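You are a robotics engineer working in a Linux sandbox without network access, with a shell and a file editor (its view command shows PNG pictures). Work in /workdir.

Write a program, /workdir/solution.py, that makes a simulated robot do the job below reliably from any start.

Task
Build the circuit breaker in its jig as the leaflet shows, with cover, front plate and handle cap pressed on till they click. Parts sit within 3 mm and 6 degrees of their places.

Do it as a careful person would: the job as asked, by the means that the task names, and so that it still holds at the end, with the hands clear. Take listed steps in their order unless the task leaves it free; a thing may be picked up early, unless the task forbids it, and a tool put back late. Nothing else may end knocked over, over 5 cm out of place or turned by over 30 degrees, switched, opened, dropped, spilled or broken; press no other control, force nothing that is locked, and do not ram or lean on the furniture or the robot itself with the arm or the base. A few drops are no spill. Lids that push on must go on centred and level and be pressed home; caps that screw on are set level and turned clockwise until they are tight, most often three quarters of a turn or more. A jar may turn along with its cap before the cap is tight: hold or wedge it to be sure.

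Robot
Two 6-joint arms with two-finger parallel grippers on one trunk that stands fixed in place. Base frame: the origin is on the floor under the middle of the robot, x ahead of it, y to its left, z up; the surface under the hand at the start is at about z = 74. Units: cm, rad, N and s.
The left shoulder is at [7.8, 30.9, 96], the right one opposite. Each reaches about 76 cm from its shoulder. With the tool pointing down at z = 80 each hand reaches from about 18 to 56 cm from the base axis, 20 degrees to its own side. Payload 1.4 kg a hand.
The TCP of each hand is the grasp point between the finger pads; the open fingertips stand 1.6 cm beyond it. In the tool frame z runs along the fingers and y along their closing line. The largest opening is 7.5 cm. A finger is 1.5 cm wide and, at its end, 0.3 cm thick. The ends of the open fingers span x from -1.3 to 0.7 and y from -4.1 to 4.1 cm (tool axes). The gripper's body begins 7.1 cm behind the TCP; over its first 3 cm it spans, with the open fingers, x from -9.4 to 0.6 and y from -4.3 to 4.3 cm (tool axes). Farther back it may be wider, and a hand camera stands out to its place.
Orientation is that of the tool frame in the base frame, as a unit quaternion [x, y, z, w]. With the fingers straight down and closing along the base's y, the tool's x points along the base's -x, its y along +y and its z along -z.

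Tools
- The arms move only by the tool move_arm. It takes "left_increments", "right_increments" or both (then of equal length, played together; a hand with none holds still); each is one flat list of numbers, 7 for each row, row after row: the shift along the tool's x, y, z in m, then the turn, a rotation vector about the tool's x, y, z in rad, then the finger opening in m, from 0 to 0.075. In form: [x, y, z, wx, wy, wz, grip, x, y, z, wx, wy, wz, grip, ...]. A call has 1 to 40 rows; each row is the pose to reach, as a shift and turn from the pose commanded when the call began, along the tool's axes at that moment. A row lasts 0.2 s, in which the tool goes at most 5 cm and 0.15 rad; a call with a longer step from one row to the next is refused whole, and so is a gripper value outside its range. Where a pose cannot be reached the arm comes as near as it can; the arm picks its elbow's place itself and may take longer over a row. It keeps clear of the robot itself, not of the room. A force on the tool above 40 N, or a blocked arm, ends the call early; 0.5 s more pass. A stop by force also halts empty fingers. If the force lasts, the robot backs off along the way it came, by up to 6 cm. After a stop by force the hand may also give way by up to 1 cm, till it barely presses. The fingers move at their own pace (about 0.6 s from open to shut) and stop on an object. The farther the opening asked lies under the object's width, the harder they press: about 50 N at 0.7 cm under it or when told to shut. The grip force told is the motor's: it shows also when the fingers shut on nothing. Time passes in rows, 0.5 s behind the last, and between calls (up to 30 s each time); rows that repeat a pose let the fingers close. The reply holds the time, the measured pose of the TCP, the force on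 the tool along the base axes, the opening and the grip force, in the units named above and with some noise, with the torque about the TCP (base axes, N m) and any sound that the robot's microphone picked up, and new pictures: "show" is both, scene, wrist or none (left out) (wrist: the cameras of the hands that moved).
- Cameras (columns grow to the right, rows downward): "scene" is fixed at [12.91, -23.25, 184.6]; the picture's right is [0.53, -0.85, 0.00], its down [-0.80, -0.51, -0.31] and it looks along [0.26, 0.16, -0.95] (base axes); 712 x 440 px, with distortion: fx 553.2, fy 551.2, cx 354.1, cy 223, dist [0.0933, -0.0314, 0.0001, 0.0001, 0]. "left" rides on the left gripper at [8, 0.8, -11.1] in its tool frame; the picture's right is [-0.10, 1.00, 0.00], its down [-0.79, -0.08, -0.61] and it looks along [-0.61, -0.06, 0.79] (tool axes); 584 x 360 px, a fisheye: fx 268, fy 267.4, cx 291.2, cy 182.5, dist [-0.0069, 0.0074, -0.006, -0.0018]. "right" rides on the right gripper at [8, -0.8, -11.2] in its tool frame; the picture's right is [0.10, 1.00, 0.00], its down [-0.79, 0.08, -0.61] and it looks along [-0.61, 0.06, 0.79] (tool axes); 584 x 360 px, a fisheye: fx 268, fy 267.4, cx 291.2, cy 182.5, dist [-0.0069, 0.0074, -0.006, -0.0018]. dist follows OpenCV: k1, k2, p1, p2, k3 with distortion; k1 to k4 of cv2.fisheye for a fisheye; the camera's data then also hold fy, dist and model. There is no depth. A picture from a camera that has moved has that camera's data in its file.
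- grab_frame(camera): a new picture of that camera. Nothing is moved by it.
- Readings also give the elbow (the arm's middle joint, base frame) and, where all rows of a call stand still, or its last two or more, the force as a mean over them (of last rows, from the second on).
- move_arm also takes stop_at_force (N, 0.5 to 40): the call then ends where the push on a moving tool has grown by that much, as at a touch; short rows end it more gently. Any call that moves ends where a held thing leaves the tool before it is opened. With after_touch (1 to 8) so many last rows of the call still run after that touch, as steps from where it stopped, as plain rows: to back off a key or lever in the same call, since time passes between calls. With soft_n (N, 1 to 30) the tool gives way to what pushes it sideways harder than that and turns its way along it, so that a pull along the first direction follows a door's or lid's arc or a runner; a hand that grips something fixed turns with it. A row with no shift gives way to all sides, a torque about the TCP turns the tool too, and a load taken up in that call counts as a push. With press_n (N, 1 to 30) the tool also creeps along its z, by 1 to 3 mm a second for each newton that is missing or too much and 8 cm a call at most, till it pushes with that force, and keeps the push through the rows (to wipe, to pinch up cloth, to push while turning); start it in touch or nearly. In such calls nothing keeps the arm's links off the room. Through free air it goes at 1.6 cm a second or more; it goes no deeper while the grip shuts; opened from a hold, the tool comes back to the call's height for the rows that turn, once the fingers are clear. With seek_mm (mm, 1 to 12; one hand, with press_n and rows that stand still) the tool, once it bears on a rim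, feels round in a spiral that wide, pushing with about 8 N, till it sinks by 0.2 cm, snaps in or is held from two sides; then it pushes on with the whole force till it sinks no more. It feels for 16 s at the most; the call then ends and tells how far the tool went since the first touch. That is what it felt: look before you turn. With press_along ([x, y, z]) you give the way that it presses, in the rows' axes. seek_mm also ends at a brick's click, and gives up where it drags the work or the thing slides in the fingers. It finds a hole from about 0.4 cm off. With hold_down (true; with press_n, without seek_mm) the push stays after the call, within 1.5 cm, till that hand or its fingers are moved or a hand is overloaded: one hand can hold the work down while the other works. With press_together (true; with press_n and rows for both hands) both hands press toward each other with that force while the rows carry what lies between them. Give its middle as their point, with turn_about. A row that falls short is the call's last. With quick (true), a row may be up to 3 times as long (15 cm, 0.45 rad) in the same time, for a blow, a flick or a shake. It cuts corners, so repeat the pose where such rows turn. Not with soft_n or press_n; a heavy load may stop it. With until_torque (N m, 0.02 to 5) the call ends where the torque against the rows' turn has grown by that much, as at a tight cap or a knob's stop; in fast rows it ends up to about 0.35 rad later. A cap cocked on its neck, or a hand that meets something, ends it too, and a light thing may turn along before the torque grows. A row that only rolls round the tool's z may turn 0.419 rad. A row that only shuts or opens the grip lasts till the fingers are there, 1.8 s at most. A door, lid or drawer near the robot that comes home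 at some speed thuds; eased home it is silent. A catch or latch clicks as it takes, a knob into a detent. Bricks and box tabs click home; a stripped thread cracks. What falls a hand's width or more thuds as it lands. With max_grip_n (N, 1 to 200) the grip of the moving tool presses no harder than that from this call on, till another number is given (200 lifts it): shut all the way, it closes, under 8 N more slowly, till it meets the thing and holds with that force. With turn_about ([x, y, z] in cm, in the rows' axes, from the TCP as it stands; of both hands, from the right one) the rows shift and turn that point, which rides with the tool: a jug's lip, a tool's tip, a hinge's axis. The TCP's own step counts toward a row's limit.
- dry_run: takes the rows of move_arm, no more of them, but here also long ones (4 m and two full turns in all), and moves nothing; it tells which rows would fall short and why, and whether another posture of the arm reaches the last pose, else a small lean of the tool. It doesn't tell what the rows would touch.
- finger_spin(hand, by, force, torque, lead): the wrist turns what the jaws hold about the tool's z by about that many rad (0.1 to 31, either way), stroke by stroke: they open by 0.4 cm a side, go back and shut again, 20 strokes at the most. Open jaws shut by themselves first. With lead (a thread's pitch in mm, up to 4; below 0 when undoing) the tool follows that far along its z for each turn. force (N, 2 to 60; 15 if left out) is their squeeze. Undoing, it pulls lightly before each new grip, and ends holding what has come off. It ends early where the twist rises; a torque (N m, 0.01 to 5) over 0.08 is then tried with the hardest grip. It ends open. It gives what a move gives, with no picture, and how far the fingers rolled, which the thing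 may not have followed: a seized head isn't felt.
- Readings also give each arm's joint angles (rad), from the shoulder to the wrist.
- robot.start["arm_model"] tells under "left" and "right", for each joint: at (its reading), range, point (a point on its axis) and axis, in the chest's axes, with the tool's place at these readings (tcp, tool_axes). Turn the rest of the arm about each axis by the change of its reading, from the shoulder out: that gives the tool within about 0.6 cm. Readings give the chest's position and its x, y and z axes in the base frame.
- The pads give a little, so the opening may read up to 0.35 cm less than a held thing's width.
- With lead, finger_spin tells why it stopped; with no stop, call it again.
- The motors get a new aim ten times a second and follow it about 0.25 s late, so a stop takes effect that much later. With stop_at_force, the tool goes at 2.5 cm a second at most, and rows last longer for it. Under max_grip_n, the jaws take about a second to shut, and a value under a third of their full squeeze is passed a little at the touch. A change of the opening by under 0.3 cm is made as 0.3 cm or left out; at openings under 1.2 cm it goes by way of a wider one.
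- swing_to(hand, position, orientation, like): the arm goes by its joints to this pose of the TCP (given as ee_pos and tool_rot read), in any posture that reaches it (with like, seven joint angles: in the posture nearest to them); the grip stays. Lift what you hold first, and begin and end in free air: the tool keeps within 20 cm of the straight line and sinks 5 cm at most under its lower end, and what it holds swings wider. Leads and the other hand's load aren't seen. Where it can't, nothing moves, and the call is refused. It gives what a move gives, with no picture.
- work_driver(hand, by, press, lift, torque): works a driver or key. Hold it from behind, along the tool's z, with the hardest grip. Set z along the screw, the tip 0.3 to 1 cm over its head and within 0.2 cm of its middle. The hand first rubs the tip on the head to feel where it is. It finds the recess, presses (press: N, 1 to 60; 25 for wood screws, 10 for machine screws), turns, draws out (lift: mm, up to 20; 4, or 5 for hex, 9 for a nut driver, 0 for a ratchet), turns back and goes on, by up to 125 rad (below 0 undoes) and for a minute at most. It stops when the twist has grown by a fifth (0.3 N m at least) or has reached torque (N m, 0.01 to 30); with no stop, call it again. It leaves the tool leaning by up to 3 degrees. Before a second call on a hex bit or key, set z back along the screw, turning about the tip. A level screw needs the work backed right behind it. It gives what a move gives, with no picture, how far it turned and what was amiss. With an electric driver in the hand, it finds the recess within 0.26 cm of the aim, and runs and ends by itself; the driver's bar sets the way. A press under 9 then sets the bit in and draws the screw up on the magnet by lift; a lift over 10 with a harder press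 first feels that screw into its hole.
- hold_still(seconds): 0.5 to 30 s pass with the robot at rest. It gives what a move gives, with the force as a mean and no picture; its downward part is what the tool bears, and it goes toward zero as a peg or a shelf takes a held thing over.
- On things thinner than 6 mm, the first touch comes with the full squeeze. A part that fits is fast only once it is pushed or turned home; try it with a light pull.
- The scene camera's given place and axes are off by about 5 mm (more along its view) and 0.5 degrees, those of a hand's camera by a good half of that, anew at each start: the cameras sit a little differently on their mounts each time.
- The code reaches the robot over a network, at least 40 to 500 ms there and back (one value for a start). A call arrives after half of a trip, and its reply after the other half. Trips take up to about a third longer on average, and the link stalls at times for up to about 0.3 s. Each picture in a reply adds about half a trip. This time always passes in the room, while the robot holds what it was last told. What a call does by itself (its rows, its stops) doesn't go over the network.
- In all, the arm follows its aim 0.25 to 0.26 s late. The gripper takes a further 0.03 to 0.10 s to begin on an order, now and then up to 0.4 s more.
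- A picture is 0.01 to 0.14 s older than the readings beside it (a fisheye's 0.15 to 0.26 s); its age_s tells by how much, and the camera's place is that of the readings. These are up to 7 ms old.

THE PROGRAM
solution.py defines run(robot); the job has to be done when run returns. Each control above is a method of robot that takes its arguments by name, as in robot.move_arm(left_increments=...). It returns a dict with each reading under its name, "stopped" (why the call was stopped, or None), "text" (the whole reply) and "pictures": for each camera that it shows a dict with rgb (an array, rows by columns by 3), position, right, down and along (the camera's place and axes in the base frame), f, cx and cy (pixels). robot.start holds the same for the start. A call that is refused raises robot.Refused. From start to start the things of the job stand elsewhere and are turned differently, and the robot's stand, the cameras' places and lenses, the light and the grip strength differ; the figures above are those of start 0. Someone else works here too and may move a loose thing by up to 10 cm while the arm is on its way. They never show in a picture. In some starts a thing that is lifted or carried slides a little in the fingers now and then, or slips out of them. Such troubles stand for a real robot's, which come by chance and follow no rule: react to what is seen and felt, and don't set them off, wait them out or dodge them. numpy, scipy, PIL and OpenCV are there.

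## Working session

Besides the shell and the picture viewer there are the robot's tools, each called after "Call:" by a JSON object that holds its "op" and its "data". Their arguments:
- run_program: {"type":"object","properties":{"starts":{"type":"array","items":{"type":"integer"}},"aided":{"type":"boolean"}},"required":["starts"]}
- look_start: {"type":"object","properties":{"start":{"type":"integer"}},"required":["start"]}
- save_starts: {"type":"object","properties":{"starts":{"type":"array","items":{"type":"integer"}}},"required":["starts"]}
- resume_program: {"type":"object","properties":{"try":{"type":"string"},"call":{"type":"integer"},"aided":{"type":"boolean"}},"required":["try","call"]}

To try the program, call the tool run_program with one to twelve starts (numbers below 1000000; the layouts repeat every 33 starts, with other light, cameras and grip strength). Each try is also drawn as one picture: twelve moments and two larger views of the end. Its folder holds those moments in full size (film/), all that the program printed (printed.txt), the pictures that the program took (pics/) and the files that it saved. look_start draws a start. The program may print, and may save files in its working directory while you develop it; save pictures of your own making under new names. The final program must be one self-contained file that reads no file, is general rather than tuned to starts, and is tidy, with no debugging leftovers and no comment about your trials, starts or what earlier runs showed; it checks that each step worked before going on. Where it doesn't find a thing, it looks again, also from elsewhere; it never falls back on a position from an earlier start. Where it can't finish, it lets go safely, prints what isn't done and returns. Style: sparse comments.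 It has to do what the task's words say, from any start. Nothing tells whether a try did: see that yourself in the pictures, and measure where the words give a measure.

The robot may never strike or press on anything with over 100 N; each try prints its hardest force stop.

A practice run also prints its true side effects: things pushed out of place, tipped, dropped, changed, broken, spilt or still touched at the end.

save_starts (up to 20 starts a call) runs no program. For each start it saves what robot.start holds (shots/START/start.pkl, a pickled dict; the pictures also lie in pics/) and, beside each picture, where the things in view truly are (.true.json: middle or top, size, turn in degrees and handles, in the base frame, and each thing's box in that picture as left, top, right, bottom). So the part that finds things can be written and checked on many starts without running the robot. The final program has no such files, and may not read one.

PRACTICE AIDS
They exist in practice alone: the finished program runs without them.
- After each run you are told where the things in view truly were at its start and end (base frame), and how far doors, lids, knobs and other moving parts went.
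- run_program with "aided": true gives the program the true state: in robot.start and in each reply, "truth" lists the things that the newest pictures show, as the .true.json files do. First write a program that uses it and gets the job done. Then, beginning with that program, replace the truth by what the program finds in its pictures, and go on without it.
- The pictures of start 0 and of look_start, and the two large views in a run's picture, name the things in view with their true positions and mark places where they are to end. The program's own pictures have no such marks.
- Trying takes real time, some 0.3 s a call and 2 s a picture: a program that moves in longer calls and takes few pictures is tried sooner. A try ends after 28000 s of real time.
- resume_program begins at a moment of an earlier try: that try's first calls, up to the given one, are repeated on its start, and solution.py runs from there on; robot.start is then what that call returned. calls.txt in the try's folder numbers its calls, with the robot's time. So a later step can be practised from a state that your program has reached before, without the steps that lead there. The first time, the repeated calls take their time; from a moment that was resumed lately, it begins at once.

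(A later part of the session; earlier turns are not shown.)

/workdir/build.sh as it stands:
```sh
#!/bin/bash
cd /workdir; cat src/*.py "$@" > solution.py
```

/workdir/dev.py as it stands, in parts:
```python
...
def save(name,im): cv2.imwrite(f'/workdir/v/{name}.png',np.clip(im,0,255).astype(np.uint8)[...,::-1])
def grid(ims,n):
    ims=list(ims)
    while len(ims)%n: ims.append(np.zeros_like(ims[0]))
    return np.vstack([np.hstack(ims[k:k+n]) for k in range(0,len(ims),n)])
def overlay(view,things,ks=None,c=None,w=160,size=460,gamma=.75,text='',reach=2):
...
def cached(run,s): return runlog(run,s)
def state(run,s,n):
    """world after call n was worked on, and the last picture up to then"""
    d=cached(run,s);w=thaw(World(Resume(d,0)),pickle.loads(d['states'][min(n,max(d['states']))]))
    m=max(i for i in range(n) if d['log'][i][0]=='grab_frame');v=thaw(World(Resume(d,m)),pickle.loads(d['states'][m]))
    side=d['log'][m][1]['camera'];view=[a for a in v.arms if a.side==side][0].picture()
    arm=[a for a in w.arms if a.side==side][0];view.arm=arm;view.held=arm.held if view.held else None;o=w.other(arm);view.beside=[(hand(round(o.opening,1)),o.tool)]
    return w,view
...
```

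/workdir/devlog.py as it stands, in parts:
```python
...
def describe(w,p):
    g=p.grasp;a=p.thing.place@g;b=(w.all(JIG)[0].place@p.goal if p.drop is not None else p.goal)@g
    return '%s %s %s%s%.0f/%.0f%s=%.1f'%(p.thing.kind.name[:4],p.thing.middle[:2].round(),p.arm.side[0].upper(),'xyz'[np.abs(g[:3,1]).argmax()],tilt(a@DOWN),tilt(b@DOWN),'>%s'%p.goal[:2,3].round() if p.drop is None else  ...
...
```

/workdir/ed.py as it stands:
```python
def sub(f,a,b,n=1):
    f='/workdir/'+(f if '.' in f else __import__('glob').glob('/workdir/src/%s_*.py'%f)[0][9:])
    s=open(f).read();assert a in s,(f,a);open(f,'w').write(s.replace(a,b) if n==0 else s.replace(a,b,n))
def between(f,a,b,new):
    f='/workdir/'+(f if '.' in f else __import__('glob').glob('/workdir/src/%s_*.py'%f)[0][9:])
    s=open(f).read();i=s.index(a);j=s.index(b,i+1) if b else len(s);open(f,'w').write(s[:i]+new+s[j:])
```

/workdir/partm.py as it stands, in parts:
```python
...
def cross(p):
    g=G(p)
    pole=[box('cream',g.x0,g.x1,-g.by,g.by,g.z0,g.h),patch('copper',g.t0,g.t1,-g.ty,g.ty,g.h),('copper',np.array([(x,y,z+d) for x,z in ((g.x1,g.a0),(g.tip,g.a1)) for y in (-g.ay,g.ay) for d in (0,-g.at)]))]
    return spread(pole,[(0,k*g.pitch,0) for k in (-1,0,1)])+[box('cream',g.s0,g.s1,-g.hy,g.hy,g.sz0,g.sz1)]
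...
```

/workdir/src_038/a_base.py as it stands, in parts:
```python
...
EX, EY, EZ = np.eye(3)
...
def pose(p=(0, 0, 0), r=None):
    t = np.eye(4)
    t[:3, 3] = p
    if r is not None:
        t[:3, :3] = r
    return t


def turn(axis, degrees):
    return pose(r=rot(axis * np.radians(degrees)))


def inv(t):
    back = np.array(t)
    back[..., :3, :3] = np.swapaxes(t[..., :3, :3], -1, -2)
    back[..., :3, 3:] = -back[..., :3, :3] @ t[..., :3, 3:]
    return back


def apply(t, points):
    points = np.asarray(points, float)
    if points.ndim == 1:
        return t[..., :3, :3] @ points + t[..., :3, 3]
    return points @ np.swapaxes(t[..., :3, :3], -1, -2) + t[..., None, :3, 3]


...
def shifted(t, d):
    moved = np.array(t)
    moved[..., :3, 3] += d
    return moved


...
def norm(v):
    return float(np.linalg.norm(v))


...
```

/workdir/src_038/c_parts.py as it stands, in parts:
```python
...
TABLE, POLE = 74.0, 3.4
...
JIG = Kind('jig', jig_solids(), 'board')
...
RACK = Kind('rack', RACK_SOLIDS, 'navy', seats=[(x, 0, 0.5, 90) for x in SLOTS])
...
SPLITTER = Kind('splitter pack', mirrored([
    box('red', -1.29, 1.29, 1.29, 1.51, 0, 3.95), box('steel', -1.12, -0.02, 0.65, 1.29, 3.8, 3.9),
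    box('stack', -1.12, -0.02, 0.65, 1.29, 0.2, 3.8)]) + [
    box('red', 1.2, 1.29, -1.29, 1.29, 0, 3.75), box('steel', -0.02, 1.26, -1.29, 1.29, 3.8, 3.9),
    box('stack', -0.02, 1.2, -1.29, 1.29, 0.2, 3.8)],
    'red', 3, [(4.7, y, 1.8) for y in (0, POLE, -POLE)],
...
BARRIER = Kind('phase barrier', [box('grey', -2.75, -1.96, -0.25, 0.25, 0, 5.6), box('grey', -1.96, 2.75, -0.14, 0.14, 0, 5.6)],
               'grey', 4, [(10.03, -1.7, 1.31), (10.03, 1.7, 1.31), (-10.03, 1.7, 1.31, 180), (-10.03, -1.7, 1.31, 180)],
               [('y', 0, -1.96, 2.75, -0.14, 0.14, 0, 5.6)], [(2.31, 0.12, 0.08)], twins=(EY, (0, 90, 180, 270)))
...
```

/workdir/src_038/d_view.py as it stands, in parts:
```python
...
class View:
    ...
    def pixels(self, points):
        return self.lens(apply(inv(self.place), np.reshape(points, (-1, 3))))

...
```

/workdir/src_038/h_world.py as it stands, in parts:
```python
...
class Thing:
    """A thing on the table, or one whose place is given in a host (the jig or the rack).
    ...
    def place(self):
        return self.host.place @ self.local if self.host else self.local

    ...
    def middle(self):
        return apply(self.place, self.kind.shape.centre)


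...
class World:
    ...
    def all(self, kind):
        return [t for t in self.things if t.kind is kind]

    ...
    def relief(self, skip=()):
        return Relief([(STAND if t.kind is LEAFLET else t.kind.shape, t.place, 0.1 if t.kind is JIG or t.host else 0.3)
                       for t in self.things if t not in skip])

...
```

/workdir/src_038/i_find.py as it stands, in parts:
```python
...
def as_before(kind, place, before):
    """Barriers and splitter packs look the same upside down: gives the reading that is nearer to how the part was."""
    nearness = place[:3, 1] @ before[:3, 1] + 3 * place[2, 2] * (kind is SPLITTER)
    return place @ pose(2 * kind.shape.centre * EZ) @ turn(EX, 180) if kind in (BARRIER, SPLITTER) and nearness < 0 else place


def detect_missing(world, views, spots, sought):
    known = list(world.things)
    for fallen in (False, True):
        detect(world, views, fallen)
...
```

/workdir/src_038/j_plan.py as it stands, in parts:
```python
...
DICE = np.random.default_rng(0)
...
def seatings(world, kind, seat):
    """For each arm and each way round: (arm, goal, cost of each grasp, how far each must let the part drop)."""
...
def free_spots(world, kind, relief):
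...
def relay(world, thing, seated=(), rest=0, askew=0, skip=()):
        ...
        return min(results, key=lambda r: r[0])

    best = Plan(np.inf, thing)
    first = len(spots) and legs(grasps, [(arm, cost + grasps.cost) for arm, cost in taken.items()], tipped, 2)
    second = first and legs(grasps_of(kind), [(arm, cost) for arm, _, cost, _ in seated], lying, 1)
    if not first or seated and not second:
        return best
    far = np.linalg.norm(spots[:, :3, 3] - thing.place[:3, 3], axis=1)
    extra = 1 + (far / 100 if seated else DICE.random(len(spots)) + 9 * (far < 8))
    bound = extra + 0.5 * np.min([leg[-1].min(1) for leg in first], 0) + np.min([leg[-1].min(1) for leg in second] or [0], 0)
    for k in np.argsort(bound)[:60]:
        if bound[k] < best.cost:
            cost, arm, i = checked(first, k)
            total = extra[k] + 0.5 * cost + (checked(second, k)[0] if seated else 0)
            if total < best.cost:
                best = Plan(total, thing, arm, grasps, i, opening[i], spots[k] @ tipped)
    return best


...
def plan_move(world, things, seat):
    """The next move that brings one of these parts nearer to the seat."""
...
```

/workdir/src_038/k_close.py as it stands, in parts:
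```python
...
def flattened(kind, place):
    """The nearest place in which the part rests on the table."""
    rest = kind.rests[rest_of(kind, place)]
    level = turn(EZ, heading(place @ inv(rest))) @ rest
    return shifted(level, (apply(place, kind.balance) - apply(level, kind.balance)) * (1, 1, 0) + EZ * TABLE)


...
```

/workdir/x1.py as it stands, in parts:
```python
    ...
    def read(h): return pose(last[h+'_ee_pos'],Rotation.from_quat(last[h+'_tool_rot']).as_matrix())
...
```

View /workdir/runs/040_start158/film.png

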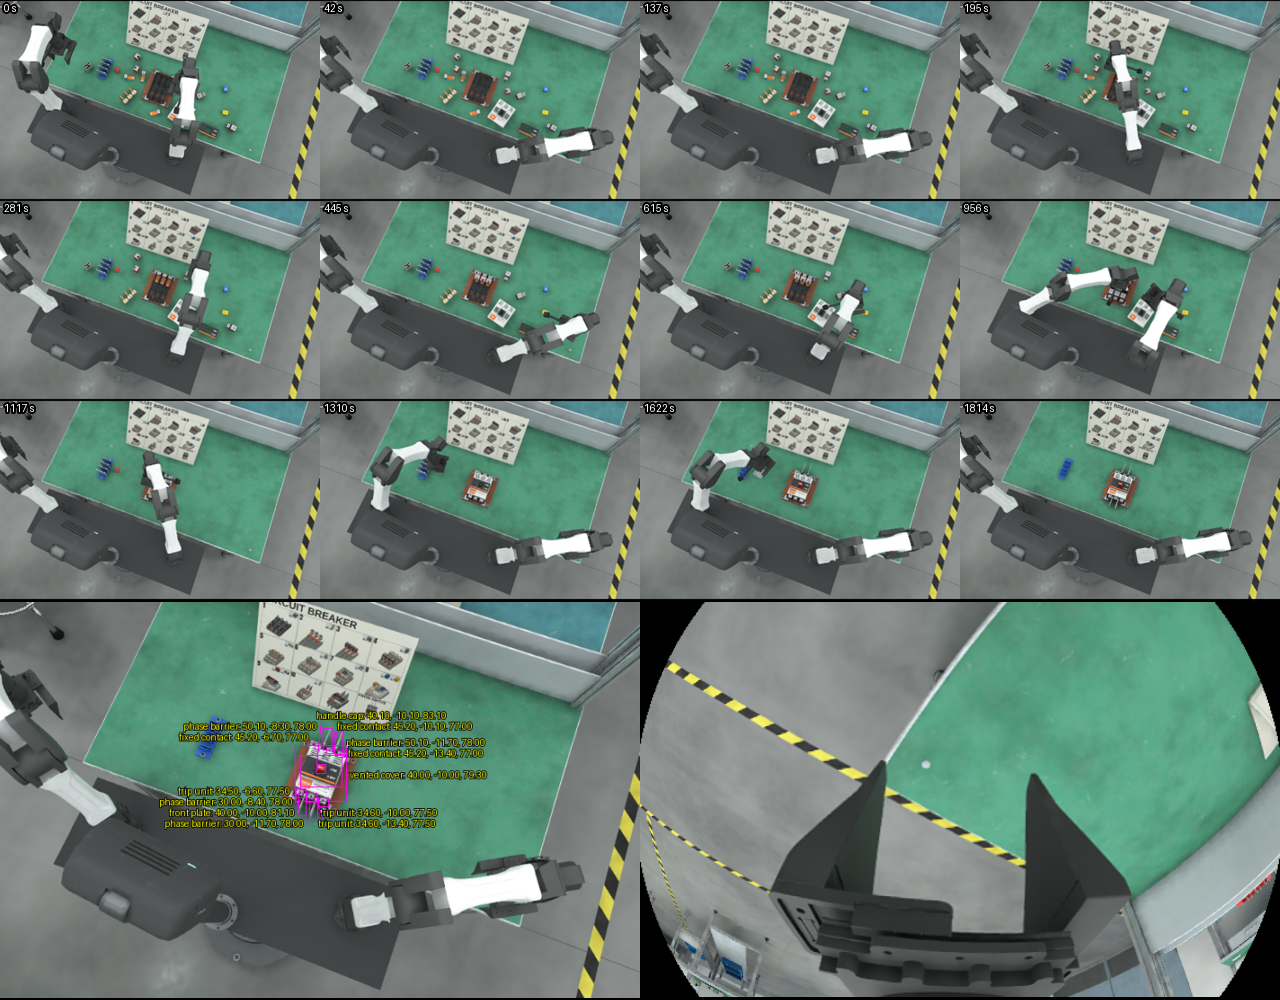

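```bash
cd /workdir; awk '$1>=209 && $1<=240' runs/040_start158/say.txt | cut -c1-180; echo ....;  awk '$1>=425 && $1<=520' runs/040_start158/say.txt | cut -c1-160 | grep -v 'peck\|rehearsed\|  at \|solved'
```

```text
209    astray trip unit 1.42 [ 34.54 -13.69  78.66] [0.07 0.87 0.5 ] | 0.54 [ 35.62 -14.25  78.59] [-0.56  0.04 -0.82] | 0.59 [ 35.55 -14.16  78.14] [ 0.46 -0.69 -0.56] | -0.05 [ 3
209 trip unit [ 44.23 -39.91  75.51] trip [ 35. -14.] Rz6/19>[ 44. -40.]=1.5
211    rehearsed [ 0.16 -0.02  0.08]
212    sight 0.84+0.73 [-0.04 -0.1   0.12] 1.3
213    at [ 0.   -0.04 -0.02] [-0.03 -0.1  -0.04] [-0.6  0.6  1.6]
214    grip 5.05 of 4.25
215    held 0.28 [ 0.  0. -0.] [0. 0. 0.] bias 0.05
215 TROUBLE the trip unit is held by its corners
215 MARK 1
217    rehearsed [-0.12 -0.01 -0.15]
218    still 0.69 of 0.69
219    down [ 0.05 -0.01  0.39] [-0.3 -0.1  8. ]
232    astray trip unit 1.50 [ 35.78 -39.64  75.51] [0. 1. 0.] | 0.84 [ 35.83 -39.6   75.51] [ 0. -1.  0.] | 0.54 [ 36.44 -38.96  75.75] [ 0.02 -0.9   0.44] | 0.30 [ 35.94 -39.25  
232 trip unit [-5.46  0.    1.31] trip [ 51. -21.] Ry10/10d0.0=0.8
234    rehearsed [0.07 0.   0.36]
235    sight 0.58+0.85 [ 0.1  -0.06 -0.26] -0.2
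235    solved [0.   0.   0.01] [0.01 0.01 0.  ]
236    at [-0.03 -0.    0.14] [ 0.05 -0.02  0.04] [-0.9  0.3  1.2]
237    grip 2.90 of 3.02
238    held 0.80 [ 0.02  0.02 -0.02] [-0.04  0.12  0.08] bias -0.10
240    rehearsed [-0.11 -0.05 -0.27]
....
425    jig 0.83 931 [ 0.09 -0.11  0.04] [0.09 0.33 0.11]
425    host 0.92 499 [-0.  0.  0.] [ 0.  -0.   0.1]
425    still 0.69 of 0.69
428    aim [-0. -0.] through 0.95 drop 0.00
429    HEARD snap None
429    pressed 20 [ 0.   2.  20.6] True
430    end [ 0.09 -0.05 -0.12]
433 MARK 0
433 MARK 0
437    sight 1.23+0.95 [-0.29 -0.13  0.55] -0.6
437    examine handle cap [ 0.  -0.5  0.  -0.5]
439    sight 1.17+0.94 [-0.3   0.24  0.2 ] -0.0
439    examine handle cap [ 2.5 -0.5  0.  -0.5]
439 handle cap [40.   31.91 74.65] hand [40. 18.] Ly0/0>[40. 32.]=5.4
442    sight 1.09+0.94 [-0.12 -0.07  0.45] 0.8
442 TROUBLE something stands next to the handle cap
448    still there? handle cap [39.98 17.53 74.65] 2.16 [1.   0.98 0.91]
448    looked; missing []
448 MARK 1
458    astray handle cap 1.97 [40.05 17.57 74.65] [1. 0. 0.] | 1.97 [40.05 17.57 74.65] [1. 0. 0.] | 1.97 [40.05 17.57 74.65] [-1.  0.  0.] | 1.97 [40.05 17.57 
460    sight 1.20+0.93 [-0.18 -0.13  0.37] -0.4
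460    examine handle cap [-0.5  0.  -0.5  0. ]
462    sight 1.18+0.88 [-0.24  0.19  0.2 ] -0.3
462    examine handle cap [-0.5  2.5 -0.5  0. ]
462 handle cap [26.21  2.06 74.65] hand [40. 18.] Ly10/10>[26.  2.]=4.9
465    sight 1.22+0.89 [-0.13 -0.14  0.42] 0.6
465 TROUBLE something stands next to the handle cap
471    still there? handle cap [39.92 17.62 74.65] 2.12 [0.98 0.95 0.83]
471    looked; missing []
471 MARK 2
481    astray handle cap 1.98 [40.02 17.62 74.65] [-1.  0.  0.] | 1.98 [40.02 17.62 74.65] [1. 0. 0.] | 1.98 [40.02 17.62 74.65] [1. 0. 0.] | 1.98 [40.02 17.62 
483    sight 1.19+0.90 [-0.15 -0.1   0.36] 0.6
483    examine handle cap [ 0.  -0.5  0.  -0.5]
485    sight 1.17+0.85 [-0.25  0.15  0.21] -0.8
485    examine handle cap [ 2.5 -0.5  0.  -0.5]
485 handle cap [33.28  7.45 74.65] hand [40. 18.] Ly10/10>[33.  7.]=5.1
488    sight 0.91+0.87 [-0.11 -0.13  0.34] 0.9
488 TROUBLE the handle cap lies another way round
488 MARK 3
490    sight 1.19+0.94 [-0.11  0.13  0.42] -0.5
490    examine handle cap [ 0.  -0.5  0.  -0.5]
492    sight 1.16+0.86 [-0.25  0.2   0.21] -0.3
492    examine handle cap [ 2.5 -0.5  0.  -0.5]
492 handle cap [25.06 13.04 74.65] hand [40. 18.] Lz10/10>[25. 13.]=5.2
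495    sight 1.20+1.00 [-0.18 -0.39  0.18] 0.7
497    grip 2.12 of 2.18
498    held 0.56 [-0.07  0.   -0.03] [-0.   -0.01  0.  ] bias 0.39
501    still 0.76 of 0.76
502    down [-0.11  0.11  0.02] [-2.2  1.2  9.9]
505 MARK 3
505 handle cap [26.   12.5  74.16] hand [26. 13.] Ry40/36>[26. 12.]=3.4
509    sight 1.15+0.81 [-0.16  0.07  0.17] 0.9
511    grip 2.12 of 2.18
512    held 0.63 [ 0.05  0.05 -0.16] [-0.   -0.08  0.04] bias 0.20
515    still 0.38 of 0.46
515    hand 0.99 [-0.12  0.01  0.25] [-0.02 -1.94  0.02] moved 0.03
516    down [-0.1   0.03  0.02] [-1.  -1.2  3.3]
519 MARK 3
519 handle cap [-0.02  0.    7.9 ] hand [26. 13.] Ry0/0=1.1
```

```bash
cd /workdir; cat dev.py | head -60; grep -n 'phase barrier' runs/039_start143/say.txt | cut -c1-200; awk '$1>=575 && $1<=640' runs/040_start158/say.txt | cut -c1-200 | grep -v 'peck\|rehearsed\|  at \|solved'
```

```text
import pickle,sys,os,glob,json,time
for f in sorted(glob.glob('/workdir/src/*.py')): exec(compile(open(f).read(),f,'exec'))
exec(compile(open('/workdir/devlog.py').read(),'devlog.py','exec'));LOUD=True
np.set_printoptions(precision=2,suppress=True,linewidth=170)
def load(run): return pickle.load(open(glob.glob(f'/workdir/runs/{run:03d}_*/log.pkl')[0],'rb'))
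def pic(l): return list(l['pictures'].values())[0]
def start(i): return pickle.load(open(f'/workdir/shots/{i}/start.pkl','rb'))
def save(name,im): cv2.imwrite(f'/workdir/v/{name}.png',np.clip(im,0,255).astype(np.uint8)[...,::-1])
def grid(ims,n):
    ims=list(ims)
    while len(ims)%n: ims.append(np.zeros_like(ims[0]))
    return np.vstack([np.hstack(ims[k:k+n]) for k in range(0,len(ims),n)])
def overlay(view,things,ks=None,c=None,w=160,size=460,gamma=.75,text='',reach=2):
    ks=range(len(things)) if ks is None else ks
    if c is None: c=view.pixels(apply(things[ks[0]][1],things[ks[0]][0].centre))[0]
    s=size/w;o=np.array(c)-w/2
    M=np.array([[s,0,-o[0]*s],[0,s,-o[1]*s]])
    im=cv2.warpAffine(view.rgb,M,(size,size),flags=cv2.INTER_CUBIC)
    im=np.ascontiguousarray((np.clip(im/255,0,1)**gamma*255).astype(np.uint8))
    for k in ks:
        if not len(things[k][0].marks): continue
        ol=Outline(view,[things[k]]+things[:k]+things[k+1:]);off,wt,_=ol.measure(things[k][1],reach)
        uv=(view.pixels(apply(things[k][1],ol.marks))-o)*s
        for u,f,ww in zip(uv,off,wt):
            cv2.circle(im,(int(u[0]*16),int(u[1]*16)),16,(255,0,255) if ww==0 or abs(f)>1 else (0,255,255),-1,cv2.LINE_AA,4)
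    cv2.putText(im,str(text),(3,14),0,.5,(255,255,0),1)
    return im
def plot(series,w=320,h=240,title='',line=True):
    im=np.full((h,w,3),255,np.uint8);X=np.concatenate([np.asarray(s[0],float) for s in series]);Y=np.concatenate([np.asarray(s[1],float) for s in series])
    x0,x1,y0,y1=X.min(),X.max()+1e-9,Y.min(),Y.max()+1e-9
    f=lambda x,y:(int(35+(x-x0)/(x1-x0)*(w-45)),int(h-20-(y-y0)/(y1-y0)*(h-40)))
    if y0<0<y1: cv2.line(im,f(x0,0),f(x1,0),(190,190,190))
    if x0<0<x1: cv2.line(im,f(0,y0),f(0,y1),(190,190,190))
    for (x,y),c in zip(series,[(0,0,220),(220,0,0),(0,150,0),(200,120,0),(150,0,150),(0,0,0)]*5):
        p=[f(a,b) for a,b in zip(x,y)]
        for a,b in zip(p,p[1:]):
            if line: cv2.line(im,a,b,tuple((k+400)//3 for k in c),1,cv2.LINE_AA)
        for a in p: cv2.circle(im,a,2,c,-1)
    for t,p in ((f'{y1:.3g}',(0,22)),(f'{y0:.3g}',(0,h-20)),(f'{x0:.3g}',(30,h-4)),(f'{x1:.3g}',(w-40,h-4)),(title,(60,12))): cv2.putText(im,t,p,0,.4,(0,0,0))
    return im
def runlog(run,s=None):
    f=glob.glob(f'/workdir/runs/{run:03d}_start{s if s is not None else "*"}')[0]
    if not os.path.exists(f+'/log.stream'): return pickle.load(open(f+'/log.pkl','rb'))
    d=dict(log=[],states={},marks={})
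    for what,k,x in records(f+'/log.stream'):
        if what=='start': d['start']=x
        elif what=='log': d['log'].append(x)
        else: d[what][k]=x
    return d
class Replay:
    class Refused(Exception): pass
    def __init__(s,d): s.start=d['start'];s.log=d['log'];s.n=0
    def __getattr__(s,name):
        def call(**kw):
            if s.n>=len(s.log): raise SystemExit('log ends')
            n,k,r=s.log[s.n];s.n+=1
            assert n==name,(s.n,n,name)
            return r
        return call
def truth(s):
477:474 phase barrier [10.03 -1.7   1.31] phas [45. 15.] Ry40/40=3.6
505:499 phase barrier [10.03  1.7   1.31] phas [48. 15.] Ry45/45=5.8
524:518 phase barrier [-10.03   1.7    1.31] phas [53. 15.] Ly30/30=3.7
542:536 phase barrier [-10.03  -1.7    1.31] phas [51. 15.] Ly60/60=11.4
576    jig 0.84 624 [0.09 0.18 0.04] [0.06 0.07 0.39]
576    side sits 0.45 [-0.01  0.   -0.15] [0. 4. 0.]
576 MARK 0
576 MARK 0
576 phase barrier [-10.03   1.7    1.31] phas [37. 25.] Ly0/0=0.6
580    sight 0.96+0.51 [ 0.14 -0.03  0.27] 0.4
582    grip 0.29 of 0.28
583    HEARD None stopped in row 5 (left hand): the held thing left the tool; the commanded pose is now the measured one
583 TROUBLE the phase barrier slipped out of the fingers
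590    still there? phase barrier [39.75 24.72 77.3 ] 1.32 [0.7  0.72 0.72]
590    stray phase barrier 0.64 179 [39.37 16.12 74.11] [ 0.01 -1.    0.03]
590    looked; missing []
590 MARK 1
600    astray phase barrier 1.30 [39.24 16.22 74.25] [-0.01 -1.    0.03] | 1.30 [39.24 16.22 74.25] [-0.01  1.   -0.03] | 1.30 [39.24 16.22 74.25] [0.01 1.   0.03] | 1.30 [39.24 16.22 74.25] [ 0.01 -1
600    spine [-1.   1.5 -1.5 -2. ]
600 phase barrier [-10.03   1.7    1.31] phas [40. 25.] Ly10/10=0.7
603    sight 1.16+0.56 [-0.07  0.02  0.29] 0.2
605    grip 0.29 of 0.28
609    jig 0.73 683 [ 0.11 -0.01  0.16] [-0.31 -0.02  0.21]
611    jig 0.81 589 [-0.   -0.07 -0.03] [-0.17 -0.12  0.28]
611    side 0.66 [0.04 0.   0.5 ] [ 0. -1.  0.]
614    aim [-0. -0.] through 0.97 drop 0.05
614    end [0.14 0.15 0.14]
618    jig 0.79 518 [-0.03 -0.07 -0.04] [-0.23 -0.09  0.23]
618    side sits 0.20 [ 0.04  0.   -0.15] [0. 3. 0.]
622    jig 0.66 932 [ 0.21 -0.06  0.17] [-0.13  0.04  0.02]
622    sits 0.56 108
622    off [ 0.02  0.08 -0.07] [ 0.26  2.42 -0.05] misfit 1.6
622 MARK 1
622 MARK 0
622 phase barrier [-10.03  -1.7    1.31] phas [39. 16.] Lx15/75>[30. -7.]=6.1 then phas [39. 16.] Ry89/10=0.0
629    grip 5.39 of 5.50
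636    grip 0.17 of 0.28
```

```bash
cd /workdir; sed -n 60,120p dev.py | cut -c1-220 | head -50; cat > /tmp/flat.py <<'E'
import dev;from dev import *
dev.LOUD=False
w,v=state(39,143,536)
print([(t.kind.name[:5],t.middle.round(1)) for t in w.things if t.kind in (BARRIER,JIG,RACK)])
b=[t for t in w.all(BARRIER) if t.host is not w.jig][0]
w.things.remove(b)
seat=BARRIER.seats[3]
seated=seatings(w,BARRIER,seat)
for arm,goal,cost,drop in seated: print(arm.side,np.isfinite(cost).sum(),cost.min())
rng=np.random.default_rng(1)
for k in range(10):
    spot=free_spots(w,BARRIER,w.relief())[rng.integers(10)]
    rest=BARRIER.rests[int(np.argmax([r[2,1]*rng.choice([-1,1]) for r in BARRIER.rests[:]]))]
    rest=[r for r in BARRIER.rests if abs(r[2,1])>.9][rng.integers(2)]
    a=rng.uniform(0,360)
    t=Thing(BARRIER,shifted(turn(EZ,a),spot)@pose(-apply(rest,BARRIER.shape.centre)*(1,1,0))@rest,None,True)
    w.things.append(t);t0=time.time()
    p=plan_move(w,[t],seat)
    print(spot[:2],round(a),rest[2,1].round(),describe(w,p) if np.isfinite(p.cost) else 'inf','%.1fs'%(time.time()-t0))
    w.things.remove(t)
E
./py < /tmp/flat.py
```

```text
def truth(s):
    T={}
    for c in ('scene','left','right'):
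        j=json.load(open(f'/workdir/shots/{s%33}/pics/000_{c}.true.json'));j=j if isinstance(j,list) else j.get('things',j)
        for t in j: T[(t['name'],tuple(t['centre']))]=t
    return list(T.values())
def surveyed(f,fn=None):
    d=pickle.load(open(f+'/log.pkl','rb'));G=[r for n,k,r in d['log'] if n=='grab_frame']
    class R:
        start=d['start']
        def grab_frame(s,camera): return G.pop(0)
    w=World(R());w.look=lambda arm,*a:[arm.picture()] if G and arm.side in G[0]['pictures'] else []
    return w,(fn or survey)(w)
class Resume(Replay):
    def __init__(s,d,n): Replay.__init__(s,d);s.n=n
def at(run,s,n):
    """world as of the last mark at or before call n, with a replaying robot"""
    d=runlog(run,s);m=max(k for k in d['marks'] if k<=n);r=Resume(d,m);w=thaw(World(r),d['marks'][m][1]);return w,r,d['marks'][m][0]

@functools.lru_cache(3)
def cached(run,s): return runlog(run,s)
def state(run,s,n):
    """world after call n was worked on, and the last picture up to then"""
    d=cached(run,s);w=thaw(World(Resume(d,0)),pickle.loads(d['states'][min(n,max(d['states']))]))
    m=max(i for i in range(n) if d['log'][i][0]=='grab_frame');v=thaw(World(Resume(d,m)),pickle.loads(d['states'][m]))
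    side=d['log'][m][1]['camera'];view=[a for a in v.arms if a.side==side][0].picture()
    arm=[a for a in w.arms if a.side==side][0];view.arm=arm;view.held=arm.held if view.held else None;o=w.other(arm);view.beside=[(hand(round(o.opening,1)),o.tool)]
    return w,view
def drawn(w,view,things,c=None,width=200,size=460,text=''):
    sh=w.scene(view,things);mine=[(t.kind.shape,view.tool@shifted(t.local,-t.bias) if isinstance(t,Held) else t.place) for t in things]
    return overlay(view,mine+sh,range(len(things)),c,width,size,text=text)
def commands(run,s):
    """per move: (n, side, joint commands of the rows, q before, q after, force)"""
    d=cached(run,s);st=d['start'];out=[];C={h:Chain(st,h) for h in('left','right')}
    rd=lambda r,h:pose(r[h+'_ee_pos'],Rotation.from_quat(r[h+'_tool_rot']).as_matrix())
    T={h:rd(st,h) for h in C};Q={h:C[h].inverse(T[h]) for h in C}
    for n,(name,kw,r) in enumerate(d['log']):
        if name!='move_arm': continue
        h='left' if 'left_increments' in kw else 'right';R=np.reshape(kw[h+'_increments'],(-1,7))
        P=np.array([T[h]]+[T[h]@pose(x[:3]*100,rot(x[3:6])) for x in R]);q=C[h].inverse(rd(r,h))
        out.append((n+1,h,C[h].inverse(P),Q[h],q,np.array(r[h+'_wrist_force'])));Q[h]=q
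        T[h]=rd(r,h) if r['stopped'] or 'out of reach' in r['text'] else P[-1]
    return out
import re
def pecks(run,s):
    """(n, kind, seat, off(6), z commanded, force, last of its round)"""
    out=[];L=open('/workdir/runs/%03d_start%d/say.txt'%(run,s)).read().split('\n');K={k.name:k for k in ORDER}
    for i,l in enumerate(L):
        m=re.match(r'\d+ ([a-z ]+) \[([^\]]*)\] \w+ \[',l)
        if m and m[1] in K: kind=K[m[1]];p=np.array(m[2].split(),float);seat=min(kind.seats,key=lambda t:norm(t[:3,3]-p))
[('jig', array([ 50.1, -19. ,  75.8])), ('rack', array([49.3, 15. , 75. ])), ('phase', array([50.6, 15. , 77.3])), ('phase', array([ 60.1, -20.5,  78.1])), ('phase', array([ 60.1, -17.1,  78.1])), ('phase', array([ 39.9, -17.5,  78.1]))]
left 31 8.530890641757104
right 652 0.40923101134514706
[38.5 22.5] 112 -1.0 phas [38. 22.] Lx1/90>[46. -7.]=7.4 then phas [38. 22.] Ry90/10=0.0 1.7s
[ 38.25 -33.5 ] 10 -1.0 phas [ 38. -33.] Rx1/1>[ 44. -37.]=1.1 0.7s
[ 38.25 -33.5 ] 109 -1.0 phas [ 38. -34.] Rx1/1>[ 44. -37.]=1.2 0.6s
[46.25  5.  ] 94 1.0 phas [46.  5.] Lx1/90>[46. -7.]=7.4 then phas [46.  5.] Ry90/10=0.0 1.1s
[40.  0.] 346 -1.0 phas [40.  0.] Lx15/105>[30. -7.]=6.8 then phas [40.  0.] Ry90/10=0.0 1.6s
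[40.  0.] 349 1.0 phas [40.  0.] Lx1/90>[46. -7.]=7.4 then phas [40.  0.] Ry90/10=0.0 1.6s
[38.5 22.5] 221 -1.0 phas [38. 22.] Lx15/105>[30. -7.]=6.2 then phas [38. 22.] Ry90/10=0.0 1.6s
[40.5  30.25] 22 1.0 phas [40. 30.] Lx15/75>[30. -7.]=6.4 then phas [40. 30.] Ry90/10=0.0 1.6s
[38.5 22.5] 302 1.0 phas [38. 22.] Lx15/75>[30. -7.]=6.2 then phas [38. 22.] Ry90/10=0.0 1.6s
[53.5  1.5] 295 1.0 phas [54.  2.] Lx29/30>[44. 41.]=1.6 4.7s
```

```bash
cd /workdir; ./py <<'E'
import dev;from dev import *
dev.LOUD=False
ims=[]
for n in (592,594,596,598,600):
    w,v=state(40,158,n)
    c=v.pixels(np.array([39.24,16.22,74.25]))[0]
    ims.append(overlay(v,[],[],c,150,420,gamma=1,text=n))
save('flatb',grid(ims,3))
E
grep -l 'phase barrier slipped' runs/*/say.txt | tr '\n' ' '
```

```text
runs/019_start4/say.txt runs/022_start1/say.txt runs/022_start12/say.txt runs/022_start19/say.txt runs/022_start2/say.txt runs/022_start22/say.txt runs/022_start3/say.txt runs/022_start32/say.txt runs/022_start4/say.txt runs/022_start6/say.txt runs/022_start7/say.txt runs/024_start1/say.txt runs/024_start10/say.txt runs/024_start12/say.txt runs/024_start14/say.txt runs/024_start19/say.txt runs/024_start2/say.txt runs/024_start22/say.txt runs/024_start3/say.txt runs/024_start32/say.txt runs/024_start4/say.txt runs/024_start6/say.txt runs/024_start7/say.txt runs/028_start115/say.txt runs/028_start120/say.txt runs/040_start158/say.txt 
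```

View /workdir/v/flatb.png

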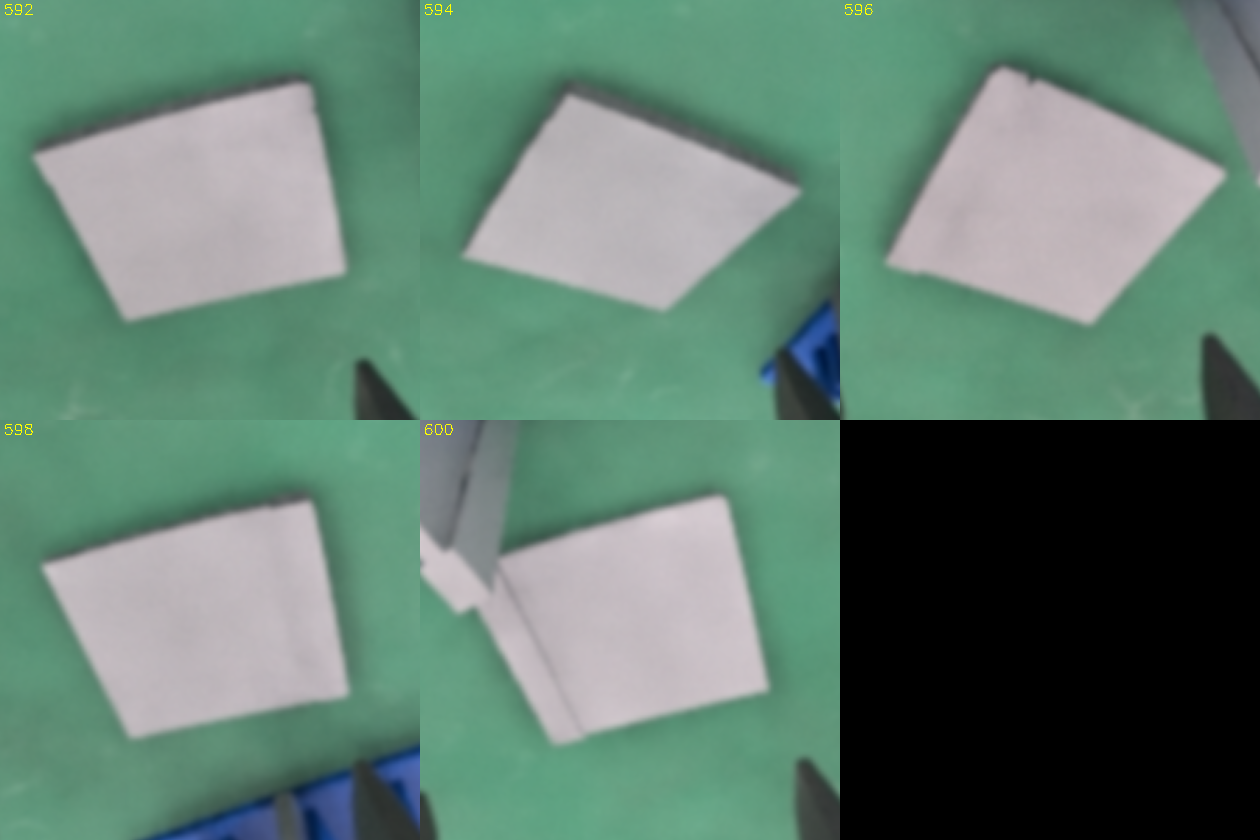

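```bash
cd /workdir; ls runs/040_start158 runs/024_start1; du -sh runs; df -h . | tail -1; ./py <<'E'
import dev;from dev import *
dev.LOUD=False
for n in (582,583,590,600,629):
    w,v=state(40,158,n)
    print(n,[(t.middle.round(1),t.place[:3,0].round(2),t.place[:3,2].round(2)) for t in w.all(BARRIER) if not t.host])
    a=w.arms[0];print('   last',apply(a.last_held,BARRIER.shape.centre),a.last_held[:3,0],a.last_held[:3,2])
d=cached(40,158)
name,kw,r=d['log'][582];print(np.reshape(kw['left_increments'],(-1,7))[:8].round(3),r['left_ee_pos'],d['log'][581][2]['left_ee_pos'])
E
```

```text
runs/024_start1:
calls.txt
film
film.png
log.stream
pics
printed.txt
say.txt
solution.py

runs/040_start158:
calls.txt
film
film.png
log.stream
pics
printed.txt
say.txt
solution.py
25G	runs
/dev/vda        252G   27G   55G  33% /
582 []
   last [48.84 -7.63 78.49] [ 1.    0.02 -0.  ] [ 0. -0.  1.]
583 []
   last [36.78 22.79 86.01] [-0.14  0.99  0.01] [ 0. -0.  1.]
590 [(array([39.4, 16.1, 74.1]), array([ 0.98, -0.19,  0.01]), array([-0.19, -0.98, -0.03]))]
   last [36.78 22.79 86.01] [-0.14  0.99  0.01] [ 0. -0.  1.]
600 [(array([39.2, 16.2, 74.2]), array([ 0.98, -0.19, -0.03]), array([-0.19, -0.98,  0.01]))]
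   last [36.78 22.79 86.01] [-0.14  0.99  0.01] [ 0. -0.  1.]
629 []
   last [28.78 -8.1  78.38] [-1.   -0.02 -0.  ] [-0. -0.  1.]
[[-0.    0.01 -0.02 -0.02 -0.01  0.    0.  ]
 [-0.    0.01 -0.04 -0.02 -0.01  0.    0.  ]
 [-0.    0.01 -0.08 -0.02 -0.01  0.    0.  ]
 [-0.02  0.01 -0.09  0.   -0.01 -0.08  0.  ]
 [-0.04  0.01 -0.09  0.   -0.01 -0.2   0.  ]
 [-0.06  0.01 -0.09  0.01 -0.01 -0.33  0.  ]
 [-0.09  0.01 -0.09  0.01 -0.02 -0.45  0.  ]
 [-0.12  0.   -0.09  0.02 -0.02 -0.58  0.  ]] [38.41, 21.87, 88.08] [38.72, 23.76, 79.4]
```

```bash
cd /workdir; python3 - <<'E'
from ed import *
sub('i',"""    \"\"\"Barriers and splitter packs look the same upside down: gives the reading that is nearer to how the part was.\"\"\"
    nearness = place[:3, 1] @ before[:3, 1] + 3 * place[2, 2] * (kind is SPLITTER)
""","""    \"\"\"Barriers and splitter packs look the same upside down: gives the reading that is nearer to how the part was.

    One that has toppled points its top the way that it went.
    \"\"\"
    went = apply(place - before, kind.shape.centre) * (1, 1, 0)
    facing = before[:3, 1] + 0.3 * np.cross(went / (norm(went) + 1), before[:3, 0])
    nearness = place[:3, 1] @ facing + 3 * place[2, 2] * (kind is SPLITTER)
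""")
sub('j',"""    extra = 1 + (far / 100 if seated else DICE.random(len(spots)) + 9 * (far < 8))
""","""    extra = 1 + (far / 100 if seated else DICE.random(len(spots)) + 9 * (far < 8))
    if kind is BARRIER:  # it may have to change hands
        extra += np.linalg.norm(spots[:, :2, 3] - (36, 0), axis=1) / 5
""")
E
cat > /tmp/flat.py <<'E'
import dev;from dev import *
dev.LOUD=False
for run,s,n,k in ((39,143,536,3),(39,143,474,0),(39,143,499,1),(40,158,576,2)):
  w,v=state(run,s,n)
  for b in [t for t in w.all(BARRIER) if t.host is not w.jig]: w.things.remove(b)
  seat=BARRIER.seats[k]
  rng=np.random.default_rng(k)
  for spot in ((38,-38),(53,1),(30,-32),(45,40)):
    rest=[r for r in BARRIER.rests if abs(r[2,1])>.9][rng.integers(2)]
    t=Thing(BARRIER,shifted(turn(EZ,rng.uniform(0,360)),(*spot,TABLE))@pose(-apply(rest,BARRIER.shape.centre)*(1,1,0))@rest,None,True)
    w.things.append(t);out=[]
    for step in range(5):
        was=t.place.copy()
        p=plan_move(w,[t],seat)
        out.append(describe(w,p)[5:] if np.isfinite(p.cost) else 'inf')
        if p.onward or not np.isfinite(p.cost): break
        t.local=flattened(BARRIER,p.goal@inv(t.place)@was)
    print(k,' | '.join(out)[:230])
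    w.things.remove(t)
E
./py < /tmp/flat.py
```

```text
3 [ 38. -38.] Rx1/1>[37.  1.]=1.6 | [40.  0.] Lx15/105>[30. -7.]=6.6 then phas [40.  0.] Ry90/10=0.0
3 [53.  1.] Lx29/30>[38. -1.]=2.6 | [40. -0.] Lx15/75>[30. -7.]=6.2 then phas [40. -0.] Ry90/10=0.0
3 [ 30. -32.] Rx1/1>[37.  1.]=1.5 | [40.  0.] Lx15/105>[30. -7.]=6.6 then phas [40.  0.] Ry90/10=0.0
3 [45. 40.] Lx1/90>[46. -7.]=7.4 then phas [45. 40.] Ry90/10=0.0
0 [ 38. -38.] Rx1/1>[37. -1.]=1.8 | [40.  0.] Lx1/90>[38. -7.]=7.5 then phas [40.  0.] Ry89/30=0.0
0 [53.  1.] Rx29/30>[37. -1.]=2.2 | [40.  0.] Lx1/90>[38. -7.]=7.5 then phas [40.  0.] Ry89/30=0.0
0 [ 30. -32.] Rx1/1>[37.  1.]=1.6 | [40. -0.] Lx15/15>[36.  5.]=2.6 | [38.  8.] Lx1/90>[38. -7.]=7.5 then phas [38.  8.] Ry89/30=0.0
0 [45. 40.] Lx1/1>[37. -0.]=1.5 | [40. -0.] Lx1/90>[38. -7.]=7.5 then phas [40. -0.] Ry89/30=0.0
1 [ 38. -38.] Rx1/1>[38. -1.]=1.8 | [40. -0.] Lx1/90>[38. -7.]=7.5 then phas [40. -0.] Ry89/30=0.0
1 [53.  1.] Rx29/30>[37.  0.]=2.2 | [40.  0.] Lx1/90>[38. -7.]=7.5 then phas [40.  0.] Ry89/30=0.0
1 [ 30. -32.] Rx1/1>[38. -2.]=2.0 | [40.  0.] Lx1/90>[38. -7.]=7.5 then phas [40.  0.] Ry89/30=0.0
1 [45. 40.] Lx1/90>[38. -7.]=7.5 then phas [45. 40.] Ry89/30=0.0
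2 [ 38. -38.] Rx1/1>[35.  5.]=2.3 | [32.  6.] Lx15/105>[30. -7.]=6.1 then phas [32.  6.] Ry90/10=0.0
2 [53.  1.] Rx15/15>[32.  3.]=3.1 | [32.  6.] Lx15/105>[30. -7.]=6.5 then phas [32.  6.] Ry90/10=0.0
2 [ 30. -32.] Rx1/1>[34.  4.]=2.6 | [32.  6.] Lx15/75>[30. -7.]=6.1 then phas [32.  6.] Ry90/10=0.0
2 [45. 40.] Lx15/75>[30. -7.]=6.1 then phas [45. 40.] Ry90/10=0.0
```

```bash
cd /workdir; rm -f resume.txt; ./build.sh devlog.py; python3 -c "import ast;ast.parse(open('solution.py').read())"; cp -r src src_041
```

```text
(no output)
```

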